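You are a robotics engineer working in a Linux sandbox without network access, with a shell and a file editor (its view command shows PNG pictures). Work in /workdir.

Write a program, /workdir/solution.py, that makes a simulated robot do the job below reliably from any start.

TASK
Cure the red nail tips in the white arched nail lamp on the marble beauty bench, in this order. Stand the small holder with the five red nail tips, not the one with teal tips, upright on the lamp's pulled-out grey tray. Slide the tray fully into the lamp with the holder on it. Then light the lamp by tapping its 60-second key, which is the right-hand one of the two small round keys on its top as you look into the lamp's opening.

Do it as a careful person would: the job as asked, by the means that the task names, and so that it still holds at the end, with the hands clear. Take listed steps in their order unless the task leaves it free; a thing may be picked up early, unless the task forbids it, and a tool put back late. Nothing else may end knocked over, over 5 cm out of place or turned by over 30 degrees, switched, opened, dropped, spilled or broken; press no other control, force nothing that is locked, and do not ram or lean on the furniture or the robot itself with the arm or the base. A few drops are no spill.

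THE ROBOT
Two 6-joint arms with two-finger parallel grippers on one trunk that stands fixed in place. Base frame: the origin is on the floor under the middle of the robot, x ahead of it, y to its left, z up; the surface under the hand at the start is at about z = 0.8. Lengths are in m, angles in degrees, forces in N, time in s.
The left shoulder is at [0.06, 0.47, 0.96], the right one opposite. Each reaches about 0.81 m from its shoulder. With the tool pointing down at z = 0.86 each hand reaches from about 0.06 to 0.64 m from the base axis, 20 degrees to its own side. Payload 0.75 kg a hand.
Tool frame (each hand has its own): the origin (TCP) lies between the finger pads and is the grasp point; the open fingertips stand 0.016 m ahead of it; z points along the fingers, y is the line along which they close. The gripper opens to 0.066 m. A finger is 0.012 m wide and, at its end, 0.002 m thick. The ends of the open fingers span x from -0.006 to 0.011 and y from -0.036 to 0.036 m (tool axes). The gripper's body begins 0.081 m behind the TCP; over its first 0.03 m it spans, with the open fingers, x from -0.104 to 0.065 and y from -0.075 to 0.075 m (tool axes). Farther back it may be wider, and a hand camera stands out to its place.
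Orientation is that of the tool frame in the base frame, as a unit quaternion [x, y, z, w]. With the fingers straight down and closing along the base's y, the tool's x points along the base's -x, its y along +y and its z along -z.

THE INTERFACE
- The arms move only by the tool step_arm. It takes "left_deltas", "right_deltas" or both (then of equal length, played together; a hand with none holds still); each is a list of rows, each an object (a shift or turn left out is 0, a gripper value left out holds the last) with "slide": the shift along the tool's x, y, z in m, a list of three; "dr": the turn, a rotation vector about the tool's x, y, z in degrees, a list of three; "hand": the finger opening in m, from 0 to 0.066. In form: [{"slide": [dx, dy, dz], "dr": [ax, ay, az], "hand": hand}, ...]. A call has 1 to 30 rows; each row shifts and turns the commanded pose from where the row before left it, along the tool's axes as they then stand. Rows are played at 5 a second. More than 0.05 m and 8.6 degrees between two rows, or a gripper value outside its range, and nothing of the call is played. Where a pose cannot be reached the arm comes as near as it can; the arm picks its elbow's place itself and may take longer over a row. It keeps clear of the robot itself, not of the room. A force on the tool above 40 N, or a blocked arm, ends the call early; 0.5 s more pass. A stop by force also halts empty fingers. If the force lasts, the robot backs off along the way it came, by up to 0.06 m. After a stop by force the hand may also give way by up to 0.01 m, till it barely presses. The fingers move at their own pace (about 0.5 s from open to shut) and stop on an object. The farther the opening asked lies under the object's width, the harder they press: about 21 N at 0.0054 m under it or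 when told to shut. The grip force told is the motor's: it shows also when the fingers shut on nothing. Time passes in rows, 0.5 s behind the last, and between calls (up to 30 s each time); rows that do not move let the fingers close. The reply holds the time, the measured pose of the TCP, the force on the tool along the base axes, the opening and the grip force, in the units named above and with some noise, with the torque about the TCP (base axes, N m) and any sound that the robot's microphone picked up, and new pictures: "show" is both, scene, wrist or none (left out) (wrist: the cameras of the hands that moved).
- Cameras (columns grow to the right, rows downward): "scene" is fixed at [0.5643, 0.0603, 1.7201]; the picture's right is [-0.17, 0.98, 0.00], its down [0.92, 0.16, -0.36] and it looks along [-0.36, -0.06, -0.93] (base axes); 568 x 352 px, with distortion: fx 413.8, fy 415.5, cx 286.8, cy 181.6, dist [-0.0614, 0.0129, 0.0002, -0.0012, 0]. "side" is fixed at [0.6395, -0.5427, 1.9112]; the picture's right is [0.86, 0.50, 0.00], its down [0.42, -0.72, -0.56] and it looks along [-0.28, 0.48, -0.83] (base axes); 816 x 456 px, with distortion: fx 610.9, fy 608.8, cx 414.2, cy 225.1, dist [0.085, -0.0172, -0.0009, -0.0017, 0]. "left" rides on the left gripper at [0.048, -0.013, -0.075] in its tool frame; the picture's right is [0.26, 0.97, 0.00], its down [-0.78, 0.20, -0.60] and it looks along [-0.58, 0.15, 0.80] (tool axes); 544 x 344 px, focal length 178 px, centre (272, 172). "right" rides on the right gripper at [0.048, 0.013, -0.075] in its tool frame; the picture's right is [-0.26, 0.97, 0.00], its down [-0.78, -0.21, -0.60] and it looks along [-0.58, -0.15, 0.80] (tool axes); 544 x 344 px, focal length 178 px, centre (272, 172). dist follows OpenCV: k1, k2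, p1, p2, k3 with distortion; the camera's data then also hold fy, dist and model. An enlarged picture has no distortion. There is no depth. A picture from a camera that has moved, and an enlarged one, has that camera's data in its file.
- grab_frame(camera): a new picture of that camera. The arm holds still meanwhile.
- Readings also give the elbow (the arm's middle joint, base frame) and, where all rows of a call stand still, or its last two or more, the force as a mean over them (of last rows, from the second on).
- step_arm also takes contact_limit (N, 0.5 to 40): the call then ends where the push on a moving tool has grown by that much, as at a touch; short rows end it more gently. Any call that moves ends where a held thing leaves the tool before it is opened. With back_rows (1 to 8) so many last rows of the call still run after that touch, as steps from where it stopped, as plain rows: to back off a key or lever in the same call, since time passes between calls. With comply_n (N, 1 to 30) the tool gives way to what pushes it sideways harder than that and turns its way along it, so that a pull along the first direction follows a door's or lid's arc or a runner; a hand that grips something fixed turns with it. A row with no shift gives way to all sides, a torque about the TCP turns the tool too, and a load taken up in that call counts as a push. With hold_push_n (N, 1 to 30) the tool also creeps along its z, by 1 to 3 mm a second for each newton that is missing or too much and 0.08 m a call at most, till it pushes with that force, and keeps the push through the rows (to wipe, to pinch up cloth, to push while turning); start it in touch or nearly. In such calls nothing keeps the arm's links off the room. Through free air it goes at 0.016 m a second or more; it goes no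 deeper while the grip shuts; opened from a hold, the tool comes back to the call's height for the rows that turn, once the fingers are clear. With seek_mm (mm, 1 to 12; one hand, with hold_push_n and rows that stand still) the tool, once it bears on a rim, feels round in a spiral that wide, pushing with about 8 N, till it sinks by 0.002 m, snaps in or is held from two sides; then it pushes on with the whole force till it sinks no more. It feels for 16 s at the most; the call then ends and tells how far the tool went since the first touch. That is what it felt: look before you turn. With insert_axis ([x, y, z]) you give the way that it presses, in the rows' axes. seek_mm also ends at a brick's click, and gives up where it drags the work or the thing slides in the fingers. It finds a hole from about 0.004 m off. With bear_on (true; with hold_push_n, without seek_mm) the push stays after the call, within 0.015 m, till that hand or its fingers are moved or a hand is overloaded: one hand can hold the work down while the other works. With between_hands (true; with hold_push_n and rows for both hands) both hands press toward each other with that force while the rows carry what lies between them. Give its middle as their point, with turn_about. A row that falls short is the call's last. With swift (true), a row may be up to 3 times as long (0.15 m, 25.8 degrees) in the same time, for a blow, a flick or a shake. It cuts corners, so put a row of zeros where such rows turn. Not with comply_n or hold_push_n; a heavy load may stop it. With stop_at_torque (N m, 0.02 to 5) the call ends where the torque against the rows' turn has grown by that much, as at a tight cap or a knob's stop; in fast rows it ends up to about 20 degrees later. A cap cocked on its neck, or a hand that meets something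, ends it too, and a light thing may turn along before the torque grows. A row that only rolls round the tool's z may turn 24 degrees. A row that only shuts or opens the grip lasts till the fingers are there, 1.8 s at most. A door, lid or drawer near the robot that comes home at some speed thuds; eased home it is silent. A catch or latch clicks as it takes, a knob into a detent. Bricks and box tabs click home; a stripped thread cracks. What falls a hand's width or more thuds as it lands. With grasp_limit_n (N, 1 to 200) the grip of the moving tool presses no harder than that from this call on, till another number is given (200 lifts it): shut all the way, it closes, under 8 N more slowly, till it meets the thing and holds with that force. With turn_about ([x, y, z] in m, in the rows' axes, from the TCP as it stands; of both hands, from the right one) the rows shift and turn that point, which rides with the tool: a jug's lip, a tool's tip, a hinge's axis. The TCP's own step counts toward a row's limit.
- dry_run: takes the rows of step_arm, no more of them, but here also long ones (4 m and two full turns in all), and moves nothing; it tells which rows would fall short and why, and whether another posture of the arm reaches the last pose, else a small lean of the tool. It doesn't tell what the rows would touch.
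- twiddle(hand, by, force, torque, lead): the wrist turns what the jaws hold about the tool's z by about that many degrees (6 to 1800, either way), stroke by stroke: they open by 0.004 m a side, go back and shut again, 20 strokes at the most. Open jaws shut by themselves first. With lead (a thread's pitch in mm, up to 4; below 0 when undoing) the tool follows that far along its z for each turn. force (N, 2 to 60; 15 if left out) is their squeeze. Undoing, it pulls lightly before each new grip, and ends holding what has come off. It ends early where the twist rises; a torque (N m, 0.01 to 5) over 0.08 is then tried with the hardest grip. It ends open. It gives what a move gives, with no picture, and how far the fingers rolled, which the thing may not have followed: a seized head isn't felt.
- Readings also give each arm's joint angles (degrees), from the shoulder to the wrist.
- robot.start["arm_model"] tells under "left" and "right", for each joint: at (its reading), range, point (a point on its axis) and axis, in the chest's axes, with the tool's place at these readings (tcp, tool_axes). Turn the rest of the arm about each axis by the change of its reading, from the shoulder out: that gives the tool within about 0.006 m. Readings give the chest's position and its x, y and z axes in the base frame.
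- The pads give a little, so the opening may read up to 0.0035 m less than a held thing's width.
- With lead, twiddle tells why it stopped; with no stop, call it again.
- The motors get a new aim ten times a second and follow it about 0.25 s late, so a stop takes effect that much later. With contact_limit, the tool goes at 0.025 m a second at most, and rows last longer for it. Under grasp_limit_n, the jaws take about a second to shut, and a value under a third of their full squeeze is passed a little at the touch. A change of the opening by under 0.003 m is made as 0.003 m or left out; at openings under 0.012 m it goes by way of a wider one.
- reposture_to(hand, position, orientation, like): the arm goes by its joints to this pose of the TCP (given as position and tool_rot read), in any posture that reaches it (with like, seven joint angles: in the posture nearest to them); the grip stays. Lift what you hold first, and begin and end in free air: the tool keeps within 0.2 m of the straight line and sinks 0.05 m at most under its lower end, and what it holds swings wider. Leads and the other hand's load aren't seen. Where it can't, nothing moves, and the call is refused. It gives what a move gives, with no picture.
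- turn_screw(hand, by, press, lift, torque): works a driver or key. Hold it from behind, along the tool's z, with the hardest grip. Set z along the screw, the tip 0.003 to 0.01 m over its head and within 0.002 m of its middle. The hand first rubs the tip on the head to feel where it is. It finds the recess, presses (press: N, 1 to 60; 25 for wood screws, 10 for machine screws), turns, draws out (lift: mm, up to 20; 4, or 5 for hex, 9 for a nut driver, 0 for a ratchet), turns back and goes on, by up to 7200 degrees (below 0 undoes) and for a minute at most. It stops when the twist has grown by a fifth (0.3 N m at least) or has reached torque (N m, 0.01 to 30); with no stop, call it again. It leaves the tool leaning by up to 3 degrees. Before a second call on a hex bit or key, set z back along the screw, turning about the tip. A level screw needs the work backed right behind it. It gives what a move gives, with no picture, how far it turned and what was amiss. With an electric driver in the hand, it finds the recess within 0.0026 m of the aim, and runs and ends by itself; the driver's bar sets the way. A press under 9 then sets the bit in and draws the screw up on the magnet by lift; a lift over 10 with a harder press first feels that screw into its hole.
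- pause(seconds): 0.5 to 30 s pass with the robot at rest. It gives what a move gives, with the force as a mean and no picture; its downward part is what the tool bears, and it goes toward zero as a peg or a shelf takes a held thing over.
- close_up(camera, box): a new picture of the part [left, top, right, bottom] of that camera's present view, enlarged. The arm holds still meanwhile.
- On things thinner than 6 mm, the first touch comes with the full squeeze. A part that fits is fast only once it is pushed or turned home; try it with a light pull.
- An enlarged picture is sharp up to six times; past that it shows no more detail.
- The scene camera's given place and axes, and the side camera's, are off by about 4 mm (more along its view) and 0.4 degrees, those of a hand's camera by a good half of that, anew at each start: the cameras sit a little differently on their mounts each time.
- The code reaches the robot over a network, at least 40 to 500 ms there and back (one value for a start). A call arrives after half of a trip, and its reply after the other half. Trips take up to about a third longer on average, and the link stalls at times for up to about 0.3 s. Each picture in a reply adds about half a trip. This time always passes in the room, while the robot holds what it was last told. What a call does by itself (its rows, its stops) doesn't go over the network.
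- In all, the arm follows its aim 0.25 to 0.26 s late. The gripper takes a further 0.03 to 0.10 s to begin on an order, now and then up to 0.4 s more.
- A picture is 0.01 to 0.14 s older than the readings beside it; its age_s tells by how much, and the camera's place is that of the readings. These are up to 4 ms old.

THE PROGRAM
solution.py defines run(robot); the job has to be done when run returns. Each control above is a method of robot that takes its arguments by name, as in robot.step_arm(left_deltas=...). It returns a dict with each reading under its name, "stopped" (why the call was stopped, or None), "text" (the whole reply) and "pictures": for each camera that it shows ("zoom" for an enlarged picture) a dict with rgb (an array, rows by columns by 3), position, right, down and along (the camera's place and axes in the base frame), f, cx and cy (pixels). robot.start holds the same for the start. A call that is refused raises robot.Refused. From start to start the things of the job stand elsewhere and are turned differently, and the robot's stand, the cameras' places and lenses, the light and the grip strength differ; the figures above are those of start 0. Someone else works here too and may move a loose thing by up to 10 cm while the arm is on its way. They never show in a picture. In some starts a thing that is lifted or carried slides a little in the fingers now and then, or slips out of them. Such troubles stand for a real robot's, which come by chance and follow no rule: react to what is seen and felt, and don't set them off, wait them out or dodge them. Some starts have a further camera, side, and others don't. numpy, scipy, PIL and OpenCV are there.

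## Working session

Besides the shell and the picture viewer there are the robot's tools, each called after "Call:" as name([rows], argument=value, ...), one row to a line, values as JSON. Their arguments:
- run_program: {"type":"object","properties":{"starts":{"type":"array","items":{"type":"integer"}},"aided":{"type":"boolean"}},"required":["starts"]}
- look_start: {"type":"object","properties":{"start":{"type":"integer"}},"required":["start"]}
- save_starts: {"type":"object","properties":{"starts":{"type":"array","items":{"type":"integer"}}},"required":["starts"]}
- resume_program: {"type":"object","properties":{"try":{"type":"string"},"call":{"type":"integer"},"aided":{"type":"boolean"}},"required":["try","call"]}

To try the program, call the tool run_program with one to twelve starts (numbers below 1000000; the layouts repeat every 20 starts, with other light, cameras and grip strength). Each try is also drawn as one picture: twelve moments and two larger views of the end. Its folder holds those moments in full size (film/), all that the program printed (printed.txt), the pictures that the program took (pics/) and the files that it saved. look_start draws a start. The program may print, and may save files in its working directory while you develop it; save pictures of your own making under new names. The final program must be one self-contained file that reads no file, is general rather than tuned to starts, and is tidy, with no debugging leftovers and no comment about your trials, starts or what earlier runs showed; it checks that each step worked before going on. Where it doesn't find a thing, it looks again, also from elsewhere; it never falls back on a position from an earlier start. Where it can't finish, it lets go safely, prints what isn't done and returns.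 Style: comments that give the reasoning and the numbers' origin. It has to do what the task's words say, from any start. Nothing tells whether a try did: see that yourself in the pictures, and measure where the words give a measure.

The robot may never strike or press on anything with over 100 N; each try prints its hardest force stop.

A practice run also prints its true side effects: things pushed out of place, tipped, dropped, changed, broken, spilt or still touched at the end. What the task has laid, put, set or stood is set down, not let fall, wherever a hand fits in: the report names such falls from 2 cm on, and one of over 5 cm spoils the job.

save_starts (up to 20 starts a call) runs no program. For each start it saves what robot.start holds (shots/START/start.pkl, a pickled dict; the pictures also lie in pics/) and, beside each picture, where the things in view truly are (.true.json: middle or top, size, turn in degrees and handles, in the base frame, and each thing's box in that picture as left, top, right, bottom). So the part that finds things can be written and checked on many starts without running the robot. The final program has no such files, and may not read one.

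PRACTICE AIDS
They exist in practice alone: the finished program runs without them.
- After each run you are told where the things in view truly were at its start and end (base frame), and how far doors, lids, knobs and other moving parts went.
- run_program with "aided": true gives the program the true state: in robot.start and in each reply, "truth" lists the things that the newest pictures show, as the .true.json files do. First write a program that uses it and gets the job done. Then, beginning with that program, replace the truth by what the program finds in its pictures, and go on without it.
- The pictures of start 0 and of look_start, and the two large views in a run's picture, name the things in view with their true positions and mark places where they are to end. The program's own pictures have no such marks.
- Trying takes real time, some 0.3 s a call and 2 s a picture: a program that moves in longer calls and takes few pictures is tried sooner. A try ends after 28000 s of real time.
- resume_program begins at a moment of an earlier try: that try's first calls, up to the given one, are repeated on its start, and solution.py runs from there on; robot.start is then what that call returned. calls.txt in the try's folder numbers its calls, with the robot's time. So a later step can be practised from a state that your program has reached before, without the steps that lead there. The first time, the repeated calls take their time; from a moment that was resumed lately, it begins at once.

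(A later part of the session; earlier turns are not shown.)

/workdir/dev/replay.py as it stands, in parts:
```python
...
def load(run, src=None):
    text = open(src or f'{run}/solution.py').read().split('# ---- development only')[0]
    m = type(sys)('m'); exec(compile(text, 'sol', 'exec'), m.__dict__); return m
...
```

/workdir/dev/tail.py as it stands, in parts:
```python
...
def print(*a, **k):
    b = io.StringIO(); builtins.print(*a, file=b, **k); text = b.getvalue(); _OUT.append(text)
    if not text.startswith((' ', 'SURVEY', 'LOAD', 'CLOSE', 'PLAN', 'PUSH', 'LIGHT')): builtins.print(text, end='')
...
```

Call:
run_program(starts=[1010,1011,1012,1013,1014,1015,1016,1017,1018,1019])

```text
start 1010: the program ran to its end; ended at 175 s after 131 calls; force stops 0; side effects: none; picture: runs/018_start1010/film.png
truly, at the start (base frame, m): nail tip stand middle [0.289, 0.043, 0.812], turned -10.0 degrees; nail lamp tray inside top [0.425, -0.01, 0.809], turned -90.0 degrees; nail lamp tray middle [0.424, -0.01, 0.808], slid to 0.115 (shut 0.0, open 0.115); nail lamp sixty second button middle [0.53, -0.028, 0.901], slid to -0.0 (shut 0.0, open 0.003); ultraviolet steriliser start button middle [0.458, 0.21, 0.846], slid to -0.0 (shut 0.0, open 0.003); hair slide middle [0.29, 0.29, 0.806], turned -90.0 degrees; face brush middle [0.36, 0.29, 0.807], turned -90.0 degrees; nail lamp thirty second button middle [0.53, 0.008, 0.901], slid to -0.0 (shut 0.0, open 0.003); nail tip stand middle [0.238, -0.07, 0.812], turned -90.0 degrees; ultraviolet steriliser lid middle [0.539, 0.29, 0.866], turned to -0.0 degrees (shut 0.0, open 100.0); ultraviolet steriliser middle [0.521, 0.29, 0.829], turned -90.0 degrees; wax pot middle [0.34, -0.29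, 0.851], turned -90.0 degrees; wax warmer power switch middle [0.455, -0.25, 0.855], turned to -7.0 degrees (shut -7.0, open 7.0); nail lamp middle [0.567, -0.01, 0.851], turned -90.0 degrees; wax warmer heat dial middle [0.43, -0.32, 0.824], turned to 0.0 degrees (shut 0.0, open 90.0); cosmetics fridge power switch middle [0.415, 0.54, 1.097], turned to 7.0 degrees (shut -7.0, open 7.0)
truly, at the end (base frame, m): nail tip stand middle [0.538, -0.006, 0.821], turned -77.0 degrees; nail lamp tray inside top [0.544, -0.01, 0.809], turned -92.0 degrees; nail lamp tray middle [0.543, -0.01, 0.808], slid to 0.0 (shut 0.0, open 0.115); nail lamp sixty second button middle [0.533, -0.028, 0.901], slid to -0.0 (shut 0.0, open 0.003); cosmetics fridge power switch middle [0.415, 0.54, 1.097], turned to 7.0 degrees (shut -7.0, open 7.0); wax pot middle [0.34, -0.29, 0.851], turned -90.0 degrees; hair slide middle [0.29, 0.29, 0.806], turned -90.0 degrees; face brush middle [0.36, 0.29, 0.807], turned -90.0 degrees; wax warmer heat dial middle [0.43, -0.32, 0.824], turned to 0.0 degrees (shut 0.0, open 90.0); wax warmer power switch middle [0.455, -0.25, 0.855], turned to -7.0 degrees (shut -7.0, open 7.0); heated roller middle [0.33, -0.56, 0.833], turned -90.0 degrees; cosmetics fridge door middle [0.405, 0.609, 0.94], turned to 0.0 degrees (shut 0.0, open 110.0); ultraviolet steriliser start button middle [0.458, 0.21, 0.846], slid to -0.0 (shut 0.0, open 0.003); gel eye mask middle [0.3, 0.59, 0.806], turned -90.0 degrees; nail tip stand middle [0.238, -0.07, 0.812], turned -90.0 degrees; ultraviolet steriliser middle [0.521, 0.29, 0.829], turned -90.0 degrees
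truly, parts that move: nail lamp tray slides from 0 (shut) to 115 (open) mm: 115 at the start, -0 to 115 on the way, 0 at the end; nail lamp sixty second button slides from 0 (shut) to 3 (open) mm: -0 at the start, -0 to 2.8 on the way, -0 at the end; ultraviolet steriliser start button slides from 0 (shut) to 3 (open) mm: -0 at the start, -0 to -0 on the way, -0 at the end; nail lamp thirty second button slides from 0 (shut) to 3 (open) mm: -0 at the start, -0 to -0 on the way, -0 at the end; ultraviolet steriliser lid turns from 0 (shut) to 100 (open) degrees: -0 at the start, -0 to -0 on the way, -0 at the end; wax warmer power switch turns from -7 (shut) to 7 (open) degrees: -7 at the start, -7 to -7 on the way, -7 at the end; wax warmer heat dial turns from 0 (shut) to 90 (open) degrees: 0 at the start, 0 to 0 on the way, 0 at the end; cosmetics fridge power switch turns from -7 (shut) to 7 (open) degrees: 7 at the start, 7 to 7 on the way, 7 at the end
SOUND 122 heard: click

start 1011: the program ran to its end; ended at 177 s after 137 calls; force stops 0; side effects: none; picture: runs/018_start1011/film.png
truly, at the start (base frame, m): nail tip stand middle [0.279, -0.013, 0.812], turned 3.0 degrees; nail lamp tray inside top [0.425, -0.06, 0.809], turned -90.0 degrees; nail lamp tray middle [0.424, -0.06, 0.808], slid to 0.115 (shut 0.0, open 0.115); nail lamp sixty second button middle [0.53, -0.078, 0.901], slid to -0.0 (shut 0.0, open 0.003); ultraviolet steriliser start button middle [0.458, 0.16, 0.846], slid to -0.0 (shut 0.0, open 0.003); hair slide middle [0.29, 0.24, 0.806], turned -90.0 degrees; face brush middle [0.36, 0.24, 0.807], turned -90.0 degrees; nail tip stand middle [0.29, -0.169, 0.812], turned -90.0 degrees; nail lamp thirty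 second button middle [0.53, -0.042, 0.901], slid to -0.0 (shut 0.0, open 0.003); wax pot middle [0.34, -0.34, 0.851], turned -90.0 degrees; wax warmer power switch middle [0.455, -0.3, 0.855], turned to -7.0 degrees (shut -7.0, open 7.0); ultraviolet steriliser lid middle [0.539, 0.24, 0.866], turned to -0.0 degrees (shut 0.0, open 100.0); ultraviolet steriliser middle [0.521, 0.24, 0.829], turned -90.0 degrees; wax warmer heat dial middle [0.43, -0.37, 0.824], turned to 0.0 degrees (shut 0.0, open 90.0); nail lamp middle [0.567, -0.06, 0.851], turned -90.0 degrees; wax warmer middle [0.535, -0.34, 0.842], turned -90.0 degrees
truly, at the end (base frame, m): nail tip stand middle [0.531, -0.059, 0.821], turned -75.0 degrees; nail lamp tray inside top [0.541, -0.059, 0.809], turned -90.0 degrees; nail lamp tray middle [0.541, -0.059, 0.808], slid to 0.0 (shut 0.0, open 0.115); nail lamp sixty second button middle [0.531, -0.077, 0.901], slid to -0.0 (shut 0.0, open 0.003); cosmetics fridge power switch middle [0.415, 0.49, 1.097], turned to 7.0 degrees (shut -7.0, open 7.0); wax pot middle [0.34, -0.34, 0.851], turned -90.0 degrees; hair slide middle [0.29, 0.24, 0.806], turned -90.0 degrees; cosmetics fridge door middle [0.405, 0.559, 0.94], turned to 0.0 degrees (shut 0.0, open 110.0); face brush middle [0.36, 0.24, 0.807], turned -90.0 degrees; wax warmer power switch middle [0.455, -0.3, 0.855], turned to -7.0 degrees (shut -7.0, open 7.0); nail tip stand middle [0.29, -0.169, 0.812], turned -90.0 degrees; wax warmer heat dial middle [0.43, -0.37, 0.824], turned to 0.0 degrees (shut 0.0, open 90.0); gel eye mask middle [0.3, 0.54, 0.806], turned -90.0 degrees; heated roller middle [0.33, -0.61, 0.833], turned -90.0 degrees; ultraviolet steriliser start button middle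 [0.458, 0.16, 0.846], slid to -0.0 (shut 0.0, open 0.003); ultraviolet steriliser lid middle [0.539, 0.24, 0.866], turned to -0.0 degrees (shut 0.0, open 100.0)
truly, parts that move: nail lamp tray slides from 0 (shut) to 115 (open) mm: 115 at the start, -0 to 115 on the way, 0 at the end; nail lamp sixty second button slides from 0 (shut) to 3 (open) mm: -0 at the start, -0 to 1.9 on the way, -0 at the end; ultraviolet steriliser start button slides from 0 (shut) to 3 (open) mm: -0 at the start, -0 to -0 on the way, -0 at the end; nail lamp thirty second button slides from 0 (shut) to 3 (open) mm: -0 at the start, -0 to -0 on the way, -0 at the end; wax warmer power switch turns from -7 (shut) to 7 (open) degrees: -7 at the start, -7 to -7 on the way, -7 at the end; ultraviolet steriliser lid turns from 0 (shut) to 100 (open) degrees: -0 at the start, -0 to -0 on the way, -0 at the end; wax warmer heat dial turns from 0 (shut) to 90 (open) degrees: 0 at the start, 0 to 0 on the way, 0 at the end; cosmetics fridge power switch turns from -7 (shut) to 7 (open) degrees: 7 at the start, 7 to 7 on the way, 7 at the end
Looking again: the holder is not where it was.
SOUND 129 heard: click

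start 1012: the program ran to its end; ended at 175 s after 133 calls; force stops 0; side effects: none; picture: runs/018_start1012/film.png
truly, at the start (base frame, m): nail tip stand middle [0.301, 0.089, 0.812], turned -10.0 degrees; nail lamp tray inside top [0.475, -0.06, 0.809], turned -90.0 degrees; nail lamp tray middle [0.474, -0.06, 0.808], slid to 0.115 (shut 0.0, open 0.115); nail lamp sixty second button middle [0.58, -0.078, 0.901], slid to -0.0 (shut 0.0, open 0.003); nail tip stand middle [0.34, -0.046, 0.812], turned -90.0 degrees; hair slide middle [0.34, 0.24, 0.806], turned -90.0 degrees; ultraviolet steriliser start button middle [0.508, 0.16, 0.846], slid to -0.0 (shut 0.0, open 0.003); face brush middle [0.41, 0.24, 0.807], turned -90.0 degrees; nail lamp thirty second button middle [0.58, -0.042, 0.901], slid to -0.0 (shut 0.0, open 0.003); wax pot middle [0.39, -0.34, 0.851], turned -90.0 degrees; wax warmer power switch middle [0.505, -0.3, 0.855], turned to -7.0 degrees (shut -7.0, open 7.0); ultraviolet steriliser middle [0.571, 0.24, 0.829], turned -90.0 degrees; ultraviolet steriliser lid middle [0.589, 0.24, 0.866], turned to -0.0 degrees (shut 0.0, open 100.0); nail lamp middle [0.617, -0.06, 0.851], turned -90.0 degrees; wax warmer heat dial middle [0.48, -0.37, 0.824], turned to 0.0 degrees (shut 0.0, open 90.0); cosmetics fridge power switch middle [0.465, 0.49, 1.097], turned to 7.0 degrees (shut -7.0, open 7.0)
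truly, at the end (base frame, m): nail tip stand middle [0.581, -0.06, 0.821], turned -75.0 degrees; nail lamp tray inside top [0.591, -0.061, 0.809], turned -91.0 degrees; nail lamp tray middle [0.59, -0.061, 0.808], slid to 0.0 (shut 0.0, open 0.115); nail lamp sixty second button middle [0.581, -0.078, 0.901], slid to -0.0 (shut 0.0, open 0.003); cosmetics fridge power switch middle [0.465, 0.49, 1.097], turned to 7.0 degrees (shut -7.0, open 7.0); wax pot middle [0.39, -0.34, 0.851], turned -90.0 degrees; hair slide middle [0.34, 0.24, 0.806], turned -90.0 degrees; cosmetics fridge door middle [0.455, 0.559, 0.94], turned to 0.0 degrees (shut 0.0, open 110.0); face brush middle [0.41, 0.24, 0.807], turned -90.0 degrees; gel eye mask middle [0.35, 0.54, 0.806], turned -90.0 degrees; wax warmer heat dial middle [0.48, -0.37, 0.824], turned to 0.0 degrees (shut 0.0, open 90.0); wax warmer power switch middle [0.505, -0.3, 0.855], turned to -7.0 degrees (shut -7.0, open 7.0); heated roller middle [0.38, -0.61, 0.833], turned -90.0 degrees; nail tip stand middle [0.34, -0.046, 0.812], turned -90.0 degrees; ultraviolet steriliser start button middle [0.508, 0.16, 0.846], slid to -0.0 (shut 0.0, open 0.003)
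truly, parts that move: nail lamp tray slides from 0 (shut) to 115 (open) mm: 115 at the start, -0 to 115 on the way, 0 at the end; nail lamp sixty second button slides from 0 (shut) to 3 (open) mm: -0 at the start, -0 to 2.3 on the way, -0 at the end; ultraviolet steriliser start button slides from 0 (shut) to 3 (open) mm: -0 at the start, -0 to -0 on the way, -0 at the end; nail lamp thirty second button slides from 0 (shut) to 3 (open) mm: -0 at the start, -0 to -0 on the way, -0 at the end; wax warmer power switch turns from -7 (shut) to 7 (open) degrees: -7 at the start, -7 to -7 on the way, -7 at the end; ultraviolet steriliser lid turns from 0 (shut) to 100 (open) degrees: -0 at the start, -0 to -0 on the way, -0 at the end; wax warmer heat dial turns from 0 (shut) to 90 (open) degrees: 0 at the start, 0 to 0 on the way, 0 at the end; cosmetics fridge power switch turns from -7 (shut) to 7 (open) degrees: 7 at the start, 7 to 7 on the way, 7 at the end
SOUND 124 heard: click

start 1013: the program ran to its end; ended at 180 s after 130 calls; force stops 0; side effects: none; picture: runs/018_start1013/film.png
truly, at the start (base frame, m): nail tip stand middle [0.266, -0.044, 0.812], turned -31.0 degrees; nail lamp tray inside top [0.425, -0.01, 0.809], turned -90.0 degrees; nail lamp tray middle [0.424, -0.01, 0.808], slid to 0.115 (shut 0.0, open 0.115); nail lamp sixty second button middle [0.53, -0.028, 0.901], slid to -0.0 (shut 0.0, open 0.003); nail tip stand middle [0.29, -0.155, 0.812], turned -90.0 degrees; wax pot middle [0.34, -0.29, 0.851], turned -90.0 degrees; wax warmer power switch middle [0.455, -0.25, 0.855], turned to -7.0 degrees (shut -7.0, open 7.0); ultraviolet steriliser start button middle [0.458, 0.21, 0.846], slid to -0.0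 (shut 0.0, open 0.003); nail lamp thirty second button middle [0.53, 0.008, 0.901], slid to -0.0 (shut 0.0, open 0.003); hair slide middle [0.29, 0.29, 0.806], turned -90.0 degrees; face brush middle [0.36, 0.29, 0.807], turned -90.0 degrees; wax warmer heat dial middle [0.43, -0.32, 0.824], turned to 0.0 degrees (shut 0.0, open 90.0); ultraviolet steriliser lid middle [0.539, 0.29, 0.866], turned to -0.0 degrees (shut 0.0, open 100.0); ultraviolet steriliser middle [0.521, 0.29, 0.829], turned -90.0 degrees; wax warmer middle [0.535, -0.29, 0.842], turned -90.0 degrees; nail lamp middle [0.567, -0.01, 0.851], turned -90.0 degrees
truly, at the end (base frame, m): nail tip stand middle [0.528, -0.008, 0.821], turned -75.0 degrees; nail lamp tray inside top [0.541, -0.009, 0.809], turned -90.0 degrees; nail lamp tray middle [0.54, -0.009, 0.808], slid to 0.0 (shut 0.0, open 0.115); nail lamp sixty second button middle [0.531, -0.027, 0.901], slid to -0.0 (shut 0.0, open 0.003); cosmetics fridge power switch middle [0.415, 0.54, 1.097], turned to 7.0 degrees (shut -7.0, open 7.0); wax pot middle [0.34, -0.29, 0.851], turned -90.0 degrees; hair slide middle [0.29, 0.29, 0.806], turned -90.0 degrees; face brush middle [0.36, 0.29, 0.807], turned -90.0 degrees; wax warmer heat dial middle [0.43, -0.32, 0.824], turned to 0.0 degrees (shut 0.0, open 90.0); heated roller middle [0.33, -0.56, 0.833], turned -90.0 degrees; nail tip stand middle [0.29, -0.155, 0.812], turned -90.0 degrees; wax warmer power switch middle [0.455, -0.25, 0.855], turned to -7.0 degrees (shut -7.0, open 7.0); cosmetics fridge door middle [0.405, 0.609, 0.94], turned to 0.0 degrees (shut 0.0, open 110.0); ultraviolet steriliser start button middle [0.458, 0.21, 0.846], slid to -0.0 (shut 0.0, open 0.003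); gel eye mask middle [0.3, 0.59, 0.806], turned -90.0 degrees; ultraviolet steriliser middle [0.521, 0.29, 0.829], turned -90.0 degrees
truly, parts that move: nail lamp tray slides from 0 (shut) to 115 (open) mm: 115 at the start, -0 to 115 on the way, 0 at the end; nail lamp sixty second button slides from 0 (shut) to 3 (open) mm: -0 at the start, -0 to 2.2 on the way, -0 at the end; wax warmer power switch turns from -7 (shut) to 7 (open) degrees: -7 at the start, -7 to -7 on the way, -7 at the end; ultraviolet steriliser start button slides from 0 (shut) to 3 (open) mm: -0 at the start, -0 to -0 on the way, -0 at the end; nail lamp thirty second button slides from 0 (shut) to 3 (open) mm: -0 at the start, -0 to -0 on the way, -0 at the end; wax warmer heat dial turns from 0 (shut) to 90 (open) degrees: 0 at the start, 0 to 0 on the way, 0 at the end; ultraviolet steriliser lid turns from 0 (shut) to 100 (open) degrees: -0 at the start, -0 to -0 on the way, -0 at the end; cosmetics fridge door turns from 0 (shut) to 110 (open) degrees: 0 at the start, 0 to 0 on the way, 0 at the end
SOUND 122 heard: click

start 1014: the program ran to its end; ended at 178 s after 124 calls; force stops 0; side effects: none; picture: runs/018_start1014/film.png
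truly, at the start (base frame, m): nail tip stand middle [0.265, -0.067, 0.812], turned 114.0 degrees; nail lamp tray inside top [0.425, -0.06, 0.809], turned -90.0 degrees; nail lamp tray middle [0.424, -0.06, 0.808], slid to 0.115 (shut 0.0, open 0.115); nail lamp sixty second button middle [0.53, -0.078, 0.901], slid to -0.0 (shut 0.0, open 0.003); nail tip stand middle [0.29, -0.207, 0.812], turned -90.0 degrees; wax warmer power switch middle [0.455, -0.3, 0.855], turned to -7.0 degrees (shut -7.0, open 7.0); wax pot middle [0.34, -0.34, 0.851], turned -90.0 degrees; nail lamp thirty second button middle [0.53, -0.042, 0.901], slid to -0.0 (shut 0.0, open 0.003); ultraviolet steriliser start button middle [0.458, 0.16, 0.846], slid to -0.0 (shut 0.0, open 0.003); wax warmer heat dial middle [0.43, -0.37, 0.824], turned to 0.0 degrees (shut 0.0, open 90.0); hair slide middle [0.29, 0.24, 0.806], turned -90.0 degrees; nail lamp middle [0.567, -0.06, 0.851], turned -90.0 degrees; face brush middle [0.36, 0.24, 0.807], turned -90.0 degrees; wax warmer middle [0.535, -0.34, 0.842], turned -90.0 degrees; ultraviolet steriliser lid middle [0.539, 0.24, 0.866], turned to -0.0 degrees (shut 0.0, open 100.0); ultraviolet steriliser middle [0.521, 0.24, 0.829], turned -90.0 degrees
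truly, at the end (base frame, m): nail tip stand middle [0.532, -0.061, 0.821], turned 75.0 degrees; nail lamp tray inside top [0.543, -0.058, 0.809], turned -90.0 degrees; nail lamp tray middle [0.542, -0.058, 0.808], slid to 0.0 (shut 0.0, open 0.115); nail lamp sixty second button middle [0.533, -0.076, 0.901], slid to -0.0 (shut 0.0, open 0.003); cosmetics fridge power switch middle [0.415, 0.49, 1.097], turned to 7.0 degrees (shut -7.0, open 7.0); wax pot middle [0.34, -0.34, 0.851], turned -90.0 degrees; hair slide middle [0.29, 0.24, 0.806], turned -90.0 degrees; nail tip stand middle [0.29, -0.207, 0.812], turned -90.0 degrees; cosmetics fridge door middle [0.405, 0.559, 0.94], turned to 0.0 degrees (shut 0.0, open 110.0); face brush middle [0.36, 0.24, 0.807], turned -90.0 degrees; wax warmer power switch middle [0.455, -0.3, 0.855], turned to -7.0 degrees (shut -7.0, open 7.0); wax warmer heat dial middle [0.43, -0.37, 0.824], turned to 0.0 degrees (shut 0.0, open 90.0); gel eye mask middle [0.3, 0.54, 0.806], turned -90.0 degrees; heated roller middle [0.33, -0.61, 0.833], turned -90.0 degrees; ultraviolet steriliser start button middle [0.458, 0.16, 0.846], slid to -0.0 (shut 0.0, open 0.003); wax warmer middle [0.535, -0.34, 0.842], turned -90.0 degrees
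truly, parts that move: nail lamp tray slides from 0 (shut) to 115 (open) mm: 115 at the start, -0 to 115 on the way, 0 at the end; nail lamp sixty second button slides from 0 (shut) to 3 (open) mm: -0 at the start, -0 to 2.8 on the way, -0 at the end; wax warmer power switch turns from -7 (shut) to 7 (open) degrees: -7 at the start, -7 to -7 on the way, -7 at the end; nail lamp thirty second button slides from 0 (shut) to 3 (open) mm: -0 at the start, -0 to -0 on the way, -0 at the end; ultraviolet steriliser start button slides from 0 (shut) to 3 (open) mm: -0 at the start, -0 to -0 on the way, -0 at the end; wax warmer heat dial turns from 0 (shut) to 90 (open) degrees: 0 at the start, 0 to 0 on the way, 0 at the end; ultraviolet steriliser lid turns from 0 (shut) to 100 (open) degrees: -0 at the start, -0 to -0 on the way, -0 at the end; cosmetics fridge power switch turns from -7 (shut) to 7 (open) degrees: 7 at the start, 7 to 7 on the way, 7 at the end
SOUND 116 heard: click

start 1015: the program ran to its end; ended at 195 s after 125 calls; force stops 0; side effects: none; picture: runs/018_start1015/film.png
truly, at the start (base frame, m): nail tip stand middle [0.285, 0.03, 0.812], turned -54.0 degrees; nail lamp tray inside top [0.425, -0.06, 0.809], turned -90.0 degrees; nail lamp tray middle [0.424, -0.06, 0.808], slid to 0.115 (shut 0.0, open 0.115); nail lamp sixty second button middle [0.53, -0.078, 0.901], slid to -0.0 (shut 0.0, open 0.003); nail tip stand middle [0.252, -0.12, 0.812], turned -90.0 degrees; nail lamp thirty second button middle [0.53, -0.042, 0.901], slid to -0.0 (shut 0.0, open 0.003); wax warmer power switch middle [0.455, -0.3, 0.855], turned to -7.0 degrees (shut -7.0, open 7.0); wax pot middle [0.34, -0.34, 0.851], turned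 -90.0 degrees; ultraviolet steriliser start button middle [0.458, 0.16, 0.846], slid to -0.0 (shut 0.0, open 0.003); hair slide middle [0.29, 0.24, 0.806], turned -90.0 degrees; face brush middle [0.36, 0.24, 0.807], turned -90.0 degrees; wax warmer heat dial middle [0.429, -0.37, 0.824], turned to 0.0 degrees (shut 0.0, open 90.0); nail lamp middle [0.567, -0.06, 0.851], turned -90.0 degrees; wax warmer middle [0.535, -0.34, 0.842], turned -90.0 degrees; ultraviolet steriliser lid middle [0.539, 0.24, 0.866], turned to -0.0 degrees (shut 0.0, open 100.0); ultraviolet steriliser middle [0.521, 0.24, 0.829], turned -90.0 degrees
truly, at the end (base frame, m): nail tip stand middle [0.534, -0.063, 0.821], turned -105.0 degrees; nail lamp tray inside top [0.544, -0.061, 0.809], turned -91.0 degrees; nail lamp tray middle [0.543, -0.061, 0.808], slid to 0.0 (shut 0.0, open 0.115); nail lamp sixty second button middle [0.534, -0.079, 0.901], slid to -0.0 (shut 0.0, open 0.003); wax pot middle [0.34, -0.34, 0.851], turned -90.0 degrees; hair slide middle [0.29, 0.24, 0.806], turned -90.0 degrees; cosmetics fridge door middle [0.405, 0.559, 0.94], turned to 0.0 degrees (shut 0.0, open 110.0); face brush middle [0.36, 0.24, 0.807], turned -90.0 degrees; wax warmer power switch middle [0.455, -0.3, 0.855], turned to -7.0 degrees (shut -7.0, open 7.0); wax warmer heat dial middle [0.429, -0.37, 0.824], turned to 0.0 degrees (shut 0.0, open 90.0); gel eye mask middle [0.3, 0.54, 0.806], turned -90.0 degrees; nail tip stand middle [0.252, -0.12, 0.812], turned -90.0 degrees; heated roller middle [0.33, -0.61, 0.833], turned -90.0 degrees; ultraviolet steriliser start button middle [0.458, 0.16, 0.846], slid to -0.0 (shut 0.0, open 0.003); wax warmer middle [0.535, -0.34, 0.842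], turned -90.0 degrees; ultraviolet steriliser middle [0.521, 0.24, 0.829], turned -90.0 degrees
truly, parts that move: nail lamp tray slides from 0 (shut) to 115 (open) mm: 115 at the start, -0 to 115 on the way, 0 at the end; nail lamp sixty second button slides from 0 (shut) to 3 (open) mm: -0 at the start, -0 to 1.9 on the way, -0 at the end; nail lamp thirty second button slides from 0 (shut) to 3 (open) mm: -0 at the start, -0 to -0 on the way, -0 at the end; wax warmer power switch turns from -7 (shut) to 7 (open) degrees: -7 at the start, -7 to -7 on the way, -7 at the end; ultraviolet steriliser start button slides from 0 (shut) to 3 (open) mm: -0 at the start, -0 to -0 on the way, -0 at the end; wax warmer heat dial turns from 0 (shut) to 90 (open) degrees: 0 at the start, 0 to 0 on the way, 0 at the end; ultraviolet steriliser lid turns from 0 (shut) to 100 (open) degrees: -0 at the start, -0 to -0 on the way, -0 at the end; cosmetics fridge door turns from 0 (shut) to 110 (open) degrees: 0 at the start, 0 to 0 on the way, 0 at the end
SOUND 117 heard: click

start 1016: the program ran to its end; ended at 289 s after 167 calls; force stops 0; side effects: none; picture: runs/018_start1016/film.png
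truly, at the start (base frame, m): nail tip stand middle [0.394, 0.19, 0.812], turned -157.0 degrees; nail lamp tray inside top [0.475, 0.04, 0.809], turned -90.0 degrees; nail lamp tray middle [0.474, 0.04, 0.808], slid to 0.115 (shut 0.0, open 0.115); nail lamp sixty second button middle [0.58, 0.022, 0.901], slid to -0.0 (shut 0.0, open 0.003); nail tip stand middle [0.34, 0.078, 0.812], turned -90.0 degrees; wax pot middle [0.39, -0.24, 0.851], turned -90.0 degrees; ultraviolet steriliser start button middle [0.508, 0.26, 0.846], slid to -0.0 (shut 0.0, open 0.003); hair slide middle [0.34, 0.34, 0.806], turned -90.0 degrees; face brush middle [0.41, 0.34, 0.807], turned -90.0 degrees; wax warmer power switch middle [0.505, -0.2, 0.855], turned to -7.0 degrees (shut -7.0, open 7.0); nail lamp thirty second button middle [0.58, 0.058, 0.901], slid to -0.0 (shut 0.0, open 0.003); wax warmer heat dial middle [0.479, -0.27, 0.824], turned to 0.0 degrees (shut 0.0, open 90.0); ultraviolet steriliser lid middle [0.589, 0.34, 0.866], turned to -0.0 degrees (shut 0.0, open 100.0); ultraviolet steriliser middle [0.571, 0.34, 0.829], turned -90.0 degrees; nail lamp middle [0.617, 0.04, 0.851], turned -90.0 degrees; wax warmer middle [0.585, -0.24, 0.842], turned -90.0 degrees
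truly, at the end (base frame, m): nail tip stand middle [0.58, 0.041, 0.821], turned 106.0 degrees; nail lamp tray inside top [0.591, 0.039, 0.809], turned -89.0 degrees; nail lamp tray middle [0.591, 0.039, 0.808], slid to 0.0 (shut 0.0, open 0.115); nail lamp sixty second button middle [0.581, 0.021, 0.901], slid to -0.0 (shut 0.0, open 0.003); hair slide middle [0.34, 0.34, 0.806], turned -90.0 degrees; wax pot middle [0.39, -0.24, 0.851], turned -90.0 degrees; face brush middle [0.41, 0.34, 0.807], turned -90.0 degrees; wax warmer heat dial middle [0.479, -0.27, 0.824], turned to 0.0 degrees (shut 0.0, open 90.0); ultraviolet steriliser start button middle [0.508, 0.26, 0.846], slid to -0.0 (shut 0.0, open 0.003); nail tip stand middle [0.34, 0.078, 0.812], turned -90.0 degrees; wax warmer power switch middle [0.505, -0.2, 0.855], turned to -7.0 degrees (shut -7.0, open 7.0); cosmetics fridge door middle [0.455, 0.659, 0.94], turned to 0.0 degrees (shut 0.0, open 110.0); gel eye mask middle [0.35, 0.64, 0.806], turned -90.0 degrees; ultraviolet steriliser middle [0.571, 0.34, 0.829], turned -90.0 degrees; ultraviolet steriliser lid middle [0.589, 0.34, 0.866], turned to -0.0 degrees (shut 0.0, open 100.0)
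truly, parts that move: nail lamp tray slides from 0 (shut) to 115 (open) mm: 115 at the start, -0 to 115 on the way, 0 at the end; nail lamp sixty second button slides from 0 (shut) to 3 (open) mm: -0 at the start, -0 to 3 on the way, -0 at the end; ultraviolet steriliser start button slides from 0 (shut) to 3 (open) mm: -0 at the start, -0 to -0 on the way, -0 at the end; wax warmer power switch turns from -7 (shut) to 7 (open) degrees: -7 at the start, -7 to -7 on the way, -7 at the end; nail lamp thirty second button slides from 0 (shut) to 3 (open) mm: -0 at the start, -0 to -0 on the way, -0 at the end; wax warmer heat dial turns from 0 (shut) to 90 (open) degrees: 0 at the start, 0 to 0 on the way, 0 at the end; ultraviolet steriliser lid turns from 0 (shut) to 100 (open) degrees: -0 at the start, -0 to -0 on the way, -0 at the end; cosmetics fridge door turns from 0 (shut) to 110 (open) degrees: 0 at the start, 0 to 0 on the way, 0 at the end
Looking again: the left arm was stopped (stopped in row 6 (left hand): the held thing left the tool; the commanded pose is now the measured one).
Looking again: the holder is not where it was.
SOUND 158 heard: click

start 1017: the program ran to its end; ended at 182 s after 130 calls; force stops 0; side effects: none; picture: runs/018_start1017/film.png
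truly, at the start (base frame, m): nail tip stand middle [0.37, 0.155, 0.812], turned -25.0 degrees; nail lamp tray inside top [0.425, 0.04, 0.809], turned -90.0 degrees; nail lamp tray middle [0.424, 0.04, 0.808], slid to 0.115 (shut 0.0, open 0.115); nail lamp sixty second button middle [0.53, 0.022, 0.901], slid to -0.0 (shut 0.0, open 0.003); nail tip stand middle [0.29, 0.087, 0.812], turned -90.0 degrees; wax pot middle [0.34, -0.24, 0.851], turned -90.0 degrees; wax warmer power switch middle [0.455, -0.2, 0.855], turned to -7.0 degrees (shut -7.0, open 7.0); nail lamp thirty second button middle [0.53, 0.058, 0.901], slid to -0.0 (shut 0.0, open 0.003); ultraviolet steriliser start button middle [0.458, 0.26, 0.846], slid to -0.0 (shut 0.0, open 0.003); wax warmer heat dial middle [0.429, -0.27, 0.824], turned to 0.0 degrees (shut 0.0, open 90.0); hair slide middle [0.29, 0.34, 0.806], turned -90.0 degrees; nail lamp middle [0.567, 0.04, 0.851], turned -90.0 degrees; face brush middle [0.36, 0.34, 0.807], turned -90.0 degrees; wax warmer middle [0.535, -0.24, 0.842], turned -90.0 degrees; ultraviolet steriliser lid middle [0.539, 0.34, 0.866], turned to -0.0 degrees (shut 0.0, open 100.0); ultraviolet steriliser middle [0.521, 0.34, 0.829], turned -90.0 degrees
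truly, at the end (base frame, m): nail tip stand middle [0.536, 0.044, 0.821], turned -74.0 degrees; nail lamp tray inside top [0.546, 0.041, 0.809], turned -88.0 degrees; nail lamp tray middle [0.546, 0.041, 0.808], slid to 0.0 (shut 0.0, open 0.115); nail lamp sixty second button middle [0.537, 0.022, 0.901], slid to -0.0 (shut 0.0, open 0.003); hair slide middle [0.29, 0.34, 0.806], turned -90.0 degrees; wax pot middle [0.34, -0.24, 0.851], turned -90.0 degrees; face brush middle [0.36, 0.34, 0.807], turned -90.0 degrees; heated roller middle [0.33, -0.51, 0.833], turned -90.0 degrees; wax warmer heat dial middle [0.429, -0.27, 0.824], turned to 0.0 degrees (shut 0.0, open 90.0); ultraviolet steriliser start button middle [0.458, 0.26, 0.846], slid to -0.0 (shut 0.0, open 0.003); wax warmer power switch middle [0.455, -0.2, 0.855], turned to -7.0 degrees (shut -7.0, open 7.0); nail tip stand middle [0.29, 0.087, 0.812], turned -90.0 degrees; ultraviolet steriliser middle [0.521, 0.34, 0.829], turned -90.0 degrees; ultraviolet steriliser lid middle [0.539, 0.34, 0.866], turned to -0.0 degrees (shut 0.0, open 100.0); cosmetics fridge door middle [0.405, 0.659, 0.94], turned to 0.0 degrees (shut 0.0, open 110.0); heated roller middle [0.55, -0.45, 0.873], turned -90.0 degrees
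truly, parts that move: nail lamp tray slides from 0 (shut) to 115 (open) mm: 115 at the start, -0 to 115 on the way, 0 at the end; nail lamp sixty second button slides from 0 (shut) to 3 (open) mm: -0 at the start, -0 to 2.3 on the way, -0 at the end; wax warmer power switch turns from -7 (shut) to 7 (open) degrees: -7 at the start, -7 to -7 on the way, -7 at the end; nail lamp thirty second button slides from 0 (shut) to 3 (open) mm: -0 at the start, -0 to -0 on the way, -0 at the end; ultraviolet steriliser start button slides from 0 (shut) to 3 (open) mm: -0 at the start, -0 to -0 on the way, -0 at the end; wax warmer heat dial turns from 0 (shut) to 90 (open) degrees: 0 at the start, 0 to 0 on the way, 0 at the end; ultraviolet steriliser lid turns from 0 (shut) to 100 (open) degrees: -0 at the start, -0 to -0 on the way, -0 at the end; cosmetics fridge door turns from 0 (shut) to 110 (open) degrees: 0 at the start, 0 to 0 on the way, 0 at the end
SOUND 122 heard: click

start 1018: the program ran to its end; ended at 207 s after 138 calls; force stops 0; side effects: none; picture: runs/018_start1018/film.png
truly, at the start (base frame, m): nail tip stand middle [0.256, 0.107, 0.812], turned 21.0 degrees; nail lamp tray inside top [0.425, -0.06, 0.809], turned -90.0 degrees; nail lamp tray middle [0.424, -0.06, 0.808], slid to 0.115 (shut 0.0, open 0.115); nail lamp sixty second button middle [0.53, -0.078, 0.901], slid to -0.0 (shut 0.0, open 0.003); nail tip stand middle [0.29, -0.038, 0.812], turned -90.0 degrees; nail lamp thirty second button middle [0.53, -0.042, 0.901], slid to -0.0 (shut 0.0, open 0.003); wax warmer power switch middle [0.455, -0.3, 0.855], turned to -7.0 degrees (shut -7.0, open 7.0); wax pot middle [0.34, -0.34, 0.851], turned -90.0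 degrees; ultraviolet steriliser start button middle [0.458, 0.16, 0.846], slid to -0.0 (shut 0.0, open 0.003); hair slide middle [0.29, 0.24, 0.806], turned -90.0 degrees; face brush middle [0.36, 0.24, 0.807], turned -90.0 degrees; nail lamp middle [0.567, -0.06, 0.851], turned -90.0 degrees; wax warmer heat dial middle [0.43, -0.37, 0.824], turned to 0.0 degrees (shut 0.0, open 90.0); wax warmer middle [0.535, -0.34, 0.842], turned -90.0 degrees; ultraviolet steriliser lid middle [0.539, 0.24, 0.866], turned to -0.0 degrees (shut 0.0, open 100.0); ultraviolet steriliser middle [0.521, 0.24, 0.829], turned -90.0 degrees
truly, at the end (base frame, m): nail tip stand middle [0.536, -0.058, 0.821], turned -76.0 degrees; nail lamp tray inside top [0.546, -0.06, 0.809], turned -92.0 degrees; nail lamp tray middle [0.545, -0.06, 0.808], slid to 0.0 (shut 0.0, open 0.115); nail lamp sixty second button middle [0.535, -0.077, 0.901], slid to -0.0 (shut 0.0, open 0.003); cosmetics fridge power switch middle [0.415, 0.49, 1.097], turned to 7.0 degrees (shut -7.0, open 7.0); wax pot middle [0.34, -0.34, 0.851], turned -90.0 degrees; hair slide middle [0.29, 0.24, 0.806], turned -90.0 degrees; cosmetics fridge door middle [0.405, 0.559, 0.94], turned to 0.0 degrees (shut 0.0, open 110.0); face brush middle [0.36, 0.24, 0.807], turned -90.0 degrees; wax warmer power switch middle [0.455, -0.3, 0.855], turned to -7.0 degrees (shut -7.0, open 7.0); wax warmer heat dial middle [0.43, -0.37, 0.824], turned to 0.0 degrees (shut 0.0, open 90.0); gel eye mask middle [0.3, 0.54, 0.806], turned -90.0 degrees; heated roller middle [0.33, -0.61, 0.833], turned -90.0 degrees; ultraviolet steriliser start button middle [0.458, 0.16, 0.846], slid to -0.0 (shut 0.0, open 0.003); wax warmer middle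 [0.535, -0.34, 0.842], turned -90.0 degrees; ultraviolet steriliser middle [0.521, 0.24, 0.829], turned -90.0 degrees
truly, parts that move: nail lamp tray slides from 0 (shut) to 115 (open) mm: 115 at the start, -0 to 115 on the way, 0 at the end; nail lamp sixty second button slides from 0 (shut) to 3 (open) mm: -0 at the start, -0 to 2.5 on the way, -0 at the end; nail lamp thirty second button slides from 0 (shut) to 3 (open) mm: -0 at the start, -0 to -0 on the way, -0 at the end; wax warmer power switch turns from -7 (shut) to 7 (open) degrees: -7 at the start, -7 to -7 on the way, -7 at the end; ultraviolet steriliser start button slides from 0 (shut) to 3 (open) mm: -0 at the start, -0 to -0 on the way, -0 at the end; wax warmer heat dial turns from 0 (shut) to 90 (open) degrees: 0 at the start, 0 to 0 on the way, 0 at the end; ultraviolet steriliser lid turns from 0 (shut) to 100 (open) degrees: -0 at the start, -0 to -0 on the way, -0 at the end; cosmetics fridge power switch turns from -7 (shut) to 7 (open) degrees: 7 at the start, 7 to 7 on the way, 7 at the end
Looking again: the holder is not where it was.
SOUND 130 heard: click

start 1019: the program ran to its end; ended at 195 s after 141 calls; force stops 0; side effects: none; picture: runs/018_start1019/film.png
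truly, at the start (base frame, m): nail tip stand middle [0.24, 0.007, 0.812], turned 115.0 degrees; nail lamp tray inside top [0.425, -0.01, 0.809], turned -90.0 degrees; nail lamp tray middle [0.424, -0.01, 0.808], slid to 0.115 (shut 0.0, open 0.115); nail lamp sixty second button middle [0.53, -0.028, 0.901], slid to -0.0 (shut 0.0, open 0.003); nail tip stand middle [0.29, -0.174, 0.812], turned -90.0 degrees; wax pot middle [0.34, -0.29, 0.851], turned -90.0 degrees; wax warmer power switch middle [0.455, -0.25, 0.855], turned to -7.0 degrees (shut -7.0, open 7.0); wax warmer heat dial middle [0.429, -0.32, 0.824], turned to 0.0 degrees (shut 0.0, open 90.0); nail lamp thirty second button middle [0.53, 0.008, 0.901], slid to -0.0 (shut 0.0, open 0.003); wax warmer middle [0.535, -0.29, 0.842], turned -90.0 degrees; ultraviolet steriliser start button middle [0.458, 0.21, 0.846], slid to -0.0 (shut 0.0, open 0.003); hair slide middle [0.29, 0.29, 0.806], turned -90.0 degrees; nail lamp middle [0.567, -0.01, 0.851], turned -90.0 degrees; face brush middle [0.36, 0.29, 0.807], turned -90.0 degrees; ultraviolet steriliser lid middle [0.539, 0.29, 0.866], turned to -0.0 degrees (shut 0.0, open 100.0); ultraviolet steriliser middle [0.521, 0.29, 0.829], turned -90.0 degrees
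truly, at the end (base frame, m): nail tip stand middle [0.534, -0.011, 0.821], turned 74.0 degrees; nail lamp tray inside top [0.543, -0.008, 0.809], turned -91.0 degrees; nail lamp tray middle [0.543, -0.008, 0.808], slid to 0.0 (shut 0.0, open 0.115); nail lamp sixty second button middle [0.533, -0.026, 0.901], slid to -0.0 (shut 0.0, open 0.003); cosmetics fridge power switch middle [0.415, 0.54, 1.097], turned to 7.0 degrees (shut -7.0, open 7.0); wax pot middle [0.34, -0.29, 0.851], turned -90.0 degrees; hair slide middle [0.29, 0.29, 0.806], turned -90.0 degrees; face brush middle [0.36, 0.29, 0.807], turned -90.0 degrees; nail tip stand middle [0.29, -0.174, 0.812], turned -90.0 degrees; wax warmer heat dial middle [0.429, -0.32, 0.824], turned to 0.0 degrees (shut 0.0, open 90.0); heated roller middle [0.33, -0.56, 0.833], turned -90.0 degrees; wax warmer power switch middle [0.455, -0.25, 0.855], turned to -7.0 degrees (shut -7.0, open 7.0); cosmetics fridge door middle [0.405, 0.609, 0.94], turned to 0.0 degrees (shut 0.0, open 110.0); ultraviolet steriliser start button middle [0.458, 0.21, 0.846], slid to -0.0 (shut 0.0, open 0.003); gel eye mask middle [0.3, 0.59, 0.806], turned -90.0 degrees; ultraviolet steriliser middle [0.521, 0.29, 0.829], turned -90.0 degrees
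truly, parts that move: nail lamp tray slides from 0 (shut) to 115 (open) mm: 115 at the start, -0 to 115 on the way, 0 at the end; nail lamp sixty second button slides from 0 (shut) to 3 (open) mm: -0 at the start, -0 to 2.6 on the way, -0 at the end; wax warmer power switch turns from -7 (shut) to 7 (open) degrees: -7 at the start, -7 to -7 on the way, -7 at the end; wax warmer heat dial turns from 0 (shut) to 90 (open) degrees: 0 at the start, 0 to 0 on the way, 0 at the end; nail lamp thirty second button slides from 0 (shut) to 3 (open) mm: -0 at the start, -0 to -0 on the way, -0 at the end; ultraviolet steriliser start button slides from 0 (shut) to 3 (open) mm: -0 at the start, -0 to -0 on the way, -0 at the end; ultraviolet steriliser lid turns from 0 (shut) to 100 (open) degrees: -0 at the start, -0 to -0 on the way, -0 at the end; cosmetics fridge power switch turns from -7 (shut) to 7 (open) degrees: 7 at the start, 7 to 7 on the way, 7 at the end
Looking again: the holder is not where it was.
SOUND 132 heard: click
```

```bash
cd /workdir && python3 - <<'EOF'
import glob, re, pickle, numpy as np
for f in sorted(glob.glob('runs/01[78]_*/debug.txt')):
    t = open(f).read()
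    L = pickle.load(open(f.replace('debug.txt','log.pkl'),'rb'))
    tc = [r['time'] for n,k,r in L[1:] if 'click' in r['text'] and 'time' in r]
    tend = max(r.get('time',0) for n,k,r in L)
    fits = re.findall(r'fit#\d+ c(\d+) (\w+) seen ([\d.]+) match ([\d.]+)', t)
    best = {}
    for c,col,s,m in fits: best[(c,col)] = max(best.get((c,col),0), float(m))
    low = sorted((m,c,col) for (c,col),m in best.items() if m>0.3)[:2]
    cd = re.findall(r'countdown (\w+) (\d+)', t)
    sl = re.findall(r'SURVEY .*? slide ([-\d.]+)', t)[-1]
    F = max(np.linalg.norm(r[h+'_ft_force']) for n,k,r in L for h in ('left','right') if h+'_ft_force' in r)
    print(f.split('/')[1][4:], 'after tap %.0f s' % (tend-tc[-1]), 'cd', cd[-1][1], 'slide', sl, 'low', low, 'Fmax %.0f' % F, 'LEAN' if 'LEAN' in t else '', 'side' if 'side' in L[0][2]['pictures'] else '')
EOF
```

```text
start1000 after tap 10 s cd 764 slide 114.2 low [(0.72, '31', 'red'), (0.8, '29', 'red')] Fmax 26  side
start1001 after tap 11 s cd 1272 slide 115.0 low [(0.88, '57', 'red'), (0.89, '53', 'red')] Fmax 37  side
start1002 after tap 9 s cd 461 slide 115.4 low [(0.87, '38', 'red'), (0.88, '30', 'red')] Fmax 29  side
start1003 after tap 13 s cd 430 slide 114.1 low [(0.46, '20', 'red'), (0.85, '135', 'pink')] Fmax 30  side
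start1004 after tap 11 s cd 972 slide 113.8 low [(0.91, '126', 'pink'), (0.93, '113', 'pink')] Fmax 32 LEAN side
start1005 after tap 12 s cd 652 slide 114.5 low [(0.72, '69', 'red'), (0.72, '71', 'red')] Fmax 27  side
start1006 after tap 13 s cd 750 slide 114.8 low [(0.9, '126', 'pink'), (0.91, '115', 'pink')] Fmax 31  side
start1007 after tap 9 s cd 395 slide 115.8 low [(0.81, '33', 'red'), (0.84, '35', 'red')] Fmax 33  side
start1008 after tap 12 s cd 367 slide 116.2 low [(0.84, '46', 'red'), (0.84, '48', 'red')] Fmax 26 LEAN side
start1009 after tap 12 s cd 684 slide 114.8 low [(0.59, '31', 'red'), (0.63, '29', 'red')] Fmax 28  side
start1010 after tap 10 s cd 740 slide 114.1 low [(0.78, '126', 'pink'), (0.82, '33', 'red')] Fmax 28  side
start1011 after tap 9 s cd 567 slide 114.5 low [(0.82, '53', 'red'), (0.82, '55', 'red')] Fmax 32  side
start1012 after tap 11 s cd 988 slide 115.5 low [(0.62, '32', 'red'), (0.64, '34', 'red')] Fmax 29  side
start1013 after tap 10 s cd 479 slide 115.2 low [(0.8, '38', 'red'), (0.82, '36', 'red')] Fmax 26  side
start1014 after tap 10 s cd 1173 slide 114.8 low [(0.78, '32', 'red'), (0.86, '30', 'red')] Fmax 29  side
start1015 after tap 11 s cd 956 slide 114.6 low [(0.8, '33', 'red'), (0.85, '31', 'red')] Fmax 33  side
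start1016 after tap 14 s cd 711 slide 115.5 low [(0.77, '162', 'pink'), (0.84, '72', 'red')] Fmax 29  side
start1017 after tap 10 s cd 645 slide 114.5 low [(0.88, '126', 'pink'), (0.94, '31', 'red')] Fmax 30 LEAN side
start1018 after tap 11 s cd 1389 slide 114.1 low [(0.48, '20', 'red'), (0.61, '46', 'red')] Fmax 29  side
start1019 after tap 10 s cd 378 slide 114.7 low [(0.72, '20', 'red'), (0.73, '47', 'red')] Fmax 28  side
```

```bash
cd /workdir && grep -E "fit#.* c(2[0-9]|3[0-2]) red" runs/018_start1009/debug.txt runs/017_start1009/debug.txt runs/018_start1012/debug.txt 2>/dev/null | cut -d/ -f2- | cut -c1-120; grep -B3 -A9 -E "fit#.* c20 red" runs/018_start1019/debug.txt | cut -c1-150 | grep -E "c20|Look|SURVEY"; grep -E "^SURVEY" runs/018_start1019/debug.txt | head -2 | cut -c1-150
a=$(grep -E "fit#.* c31 red" runs/017_start1009/debug.txt | head -1 | sed -E 's/.*fit#([0-9]+).*/\1/'); b=$(grep -E "fit#.* c32 red" runs/018_start1012/debug.txt | head -1 | sed -E 's/.*fit#([0-9]+).*/\1/'); c=$(grep -E "fit#.* c20 red" runs/018_start1019/debug.txt | head -1 | sed -E 's/.*fit#([0-9]+).*/\1/'); d=$(grep -E "fit#.* c46 red" runs/018_start1018/debug.txt | head -1 | sed -E 's/.*fit#([0-9]+).*/\1/')
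python3 - <<EOF
import cv2, numpy as np
fs = ['runs/017_start1009/fit%03d.jpg'%$a, 'runs/018_start1012/fit%03d.jpg'%$b, 'runs/018_start1019/fit%03d.jpg'%$c, 'runs/018_start1018/fit%03d.jpg'%$d]
cv2.imwrite('/tmp/t.png', np.hstack([cv2.resize(cv2.imread(f)[50:270, 200:350], None, fx=2, fy=2) for f in fs]))
EOF
```

```text
017_start1009/debug.txt:  fit#9 c20 red seen 1.00 match 0.96 [ 4.5  0.9 -0.5] [-0.2 -0.2 -0.6]
017_start1009/debug.txt:  fit#10 c22 red seen 1.00 match 0.91 [ 0.4 -0.2 -0.2] [-0.1  0.1  0. ]
017_start1009/debug.txt:  fit#11 c25 red seen 1.00 match 0.82 [-0.9 -0.4 -0.8] [-0.1  0.3 -0.1]
017_start1009/debug.txt:  fit#12 c29 red seen 0.92 match 0.63 [-1.8  0.6 -0.8] [-0.1  0.5  0.4]
017_start1009/debug.txt:  fit#13 c29 red seen 0.92 match 0.63 [-2.1  0.6 -0.9] [-0.1  0.6  0.4]
017_start1009/debug.txt:  fit#14 c31 red seen 0.92 match 0.59 [0.3 0.2 0.1] [ 0.1 -0.  -0.1]
017_start1009/debug.txt:  fit#15 c31 red seen 0.92 match 0.58 [0.4 0.2 0.2] [ 0.1 -0.  -0.1]
018_start1012/debug.txt:  fit#9 c20 red seen 1.00 match 0.93 [-3.5 -1.2 -0.7] [-0.1 -0.  -0.2]
018_start1012/debug.txt:  fit#10 c22 red seen 1.00 match 0.93 [-0.3 -0.1  0.1] [ 0.2 -0.   0.3]
018_start1012/debug.txt:  fit#11 c28 red seen 1.00 match 0.79 [ 0.5  0.  -0.8] [-0.  -0.5 -0. ]
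018_start1012/debug.txt:  fit#12 c32 red seen 0.88 match 0.62 [ 1.8 -0.8  0. ] [ 0.6 -0.3  0. ]
018_start1012/debug.txt:  fit#13 c32 red seen 0.87 match 0.61 [ 2.5 -0.7 -0.2] [ 0.7 -0.4  0. ]
  fit#9 c20 red seen 1.00 match 0.72 [  1.2 -17.8   1.7] [-0.1  0.2  0.1]
  fit#10 c20 red seen 1.00 match 0.72 [  0.2 -17.8   2.4] [-0.8  0.5 -0. ]
Looking again: the holder is not where it was.
SURVEY t 1.8 30.3 slide -0.8 lamp [540.3  -3.6 800. ] -0.1 red [271.5 106.  800. ] 115.0 teal [ 298.8 -167.7  800. ] -90.1
SURVEY t 1.8 3.4 slide -0.8 lamp [540.3  -3.6 800. ] -0.1 red [248.8  13.9 800. ] 115.5 teal [ 298.8 -167.7  800. ] -90.1
SURVEY t 1.8 30.3 slide -0.8 lamp [540.3  -3.6 800. ] -0.1 red [271.5 106.  800. ] 115.0 teal [ 298.8 -167.7  800. ] -90.1
```

View /tmp/t.png

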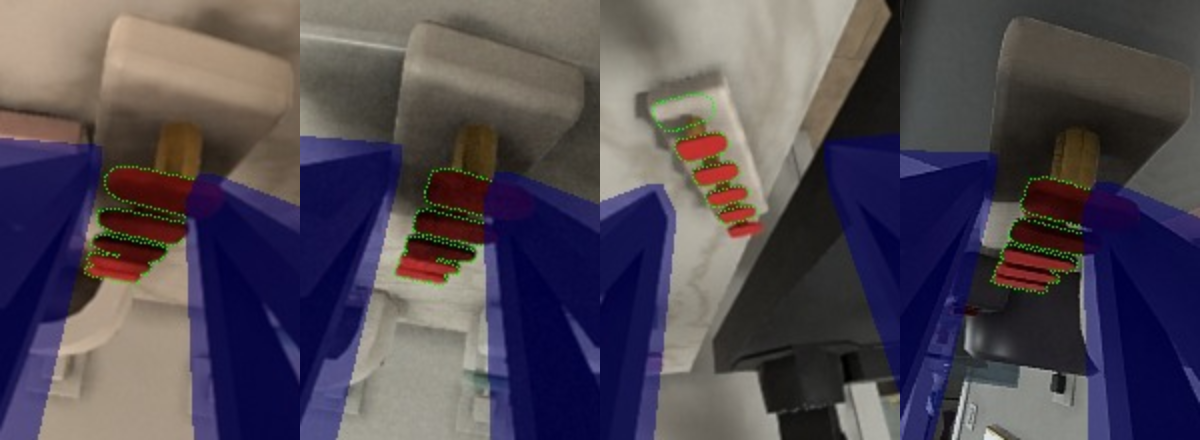

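```bash
cd /workdir && a=$(grep -E "fit#.* c162 pink" runs/018_start1016/debug.txt | head -1 | sed -E 's/.*fit#([0-9]+).*/\1/'); b=$(grep -E "fit#.* c126 pink" runs/018_start1010/debug.txt | head -1 | sed -E 's/.*fit#([0-9]+).*/\1/'); grep -E "fit#.* c(15[0-9]|162) pink" runs/018_start1016/debug.txt | cut -c1-120;  grep -E "fit#.* c(11[0-9]|126) pink" runs/018_start1010/debug.txt | cut -c1-120
python3 - <<EOF
import cv2, numpy as np
fs = ['runs/018_start1016/fit%03d.jpg'%$a, 'runs/018_start1010/fit%03d.jpg'%$b]
cv2.imwrite('/tmp/t.png', np.hstack([cv2.resize(cv2.imread(f)[0:260, 140:420], None, fx=2, fy=2) for f in fs]))
EOF
```

```text
  fit#65 c150 pink seen 0.50 match 0.86 [-0.9 -0.9 -1.1] [-0.   0.   0.1]
  fit#66 c162 pink seen 0.50 match 0.77 [-0.4  0.2  0.3] [ 0.  -0.  -0.2]
  fit#50 c114 pink seen 0.52 match 0.92 [-2.2  2.7  1.9] [ 0.  -0.1 -0.1]
  fit#51 c126 pink seen 0.52 match 0.78 [0.2 0.  0.1] [ 0.  -0.1 -0.2]
```

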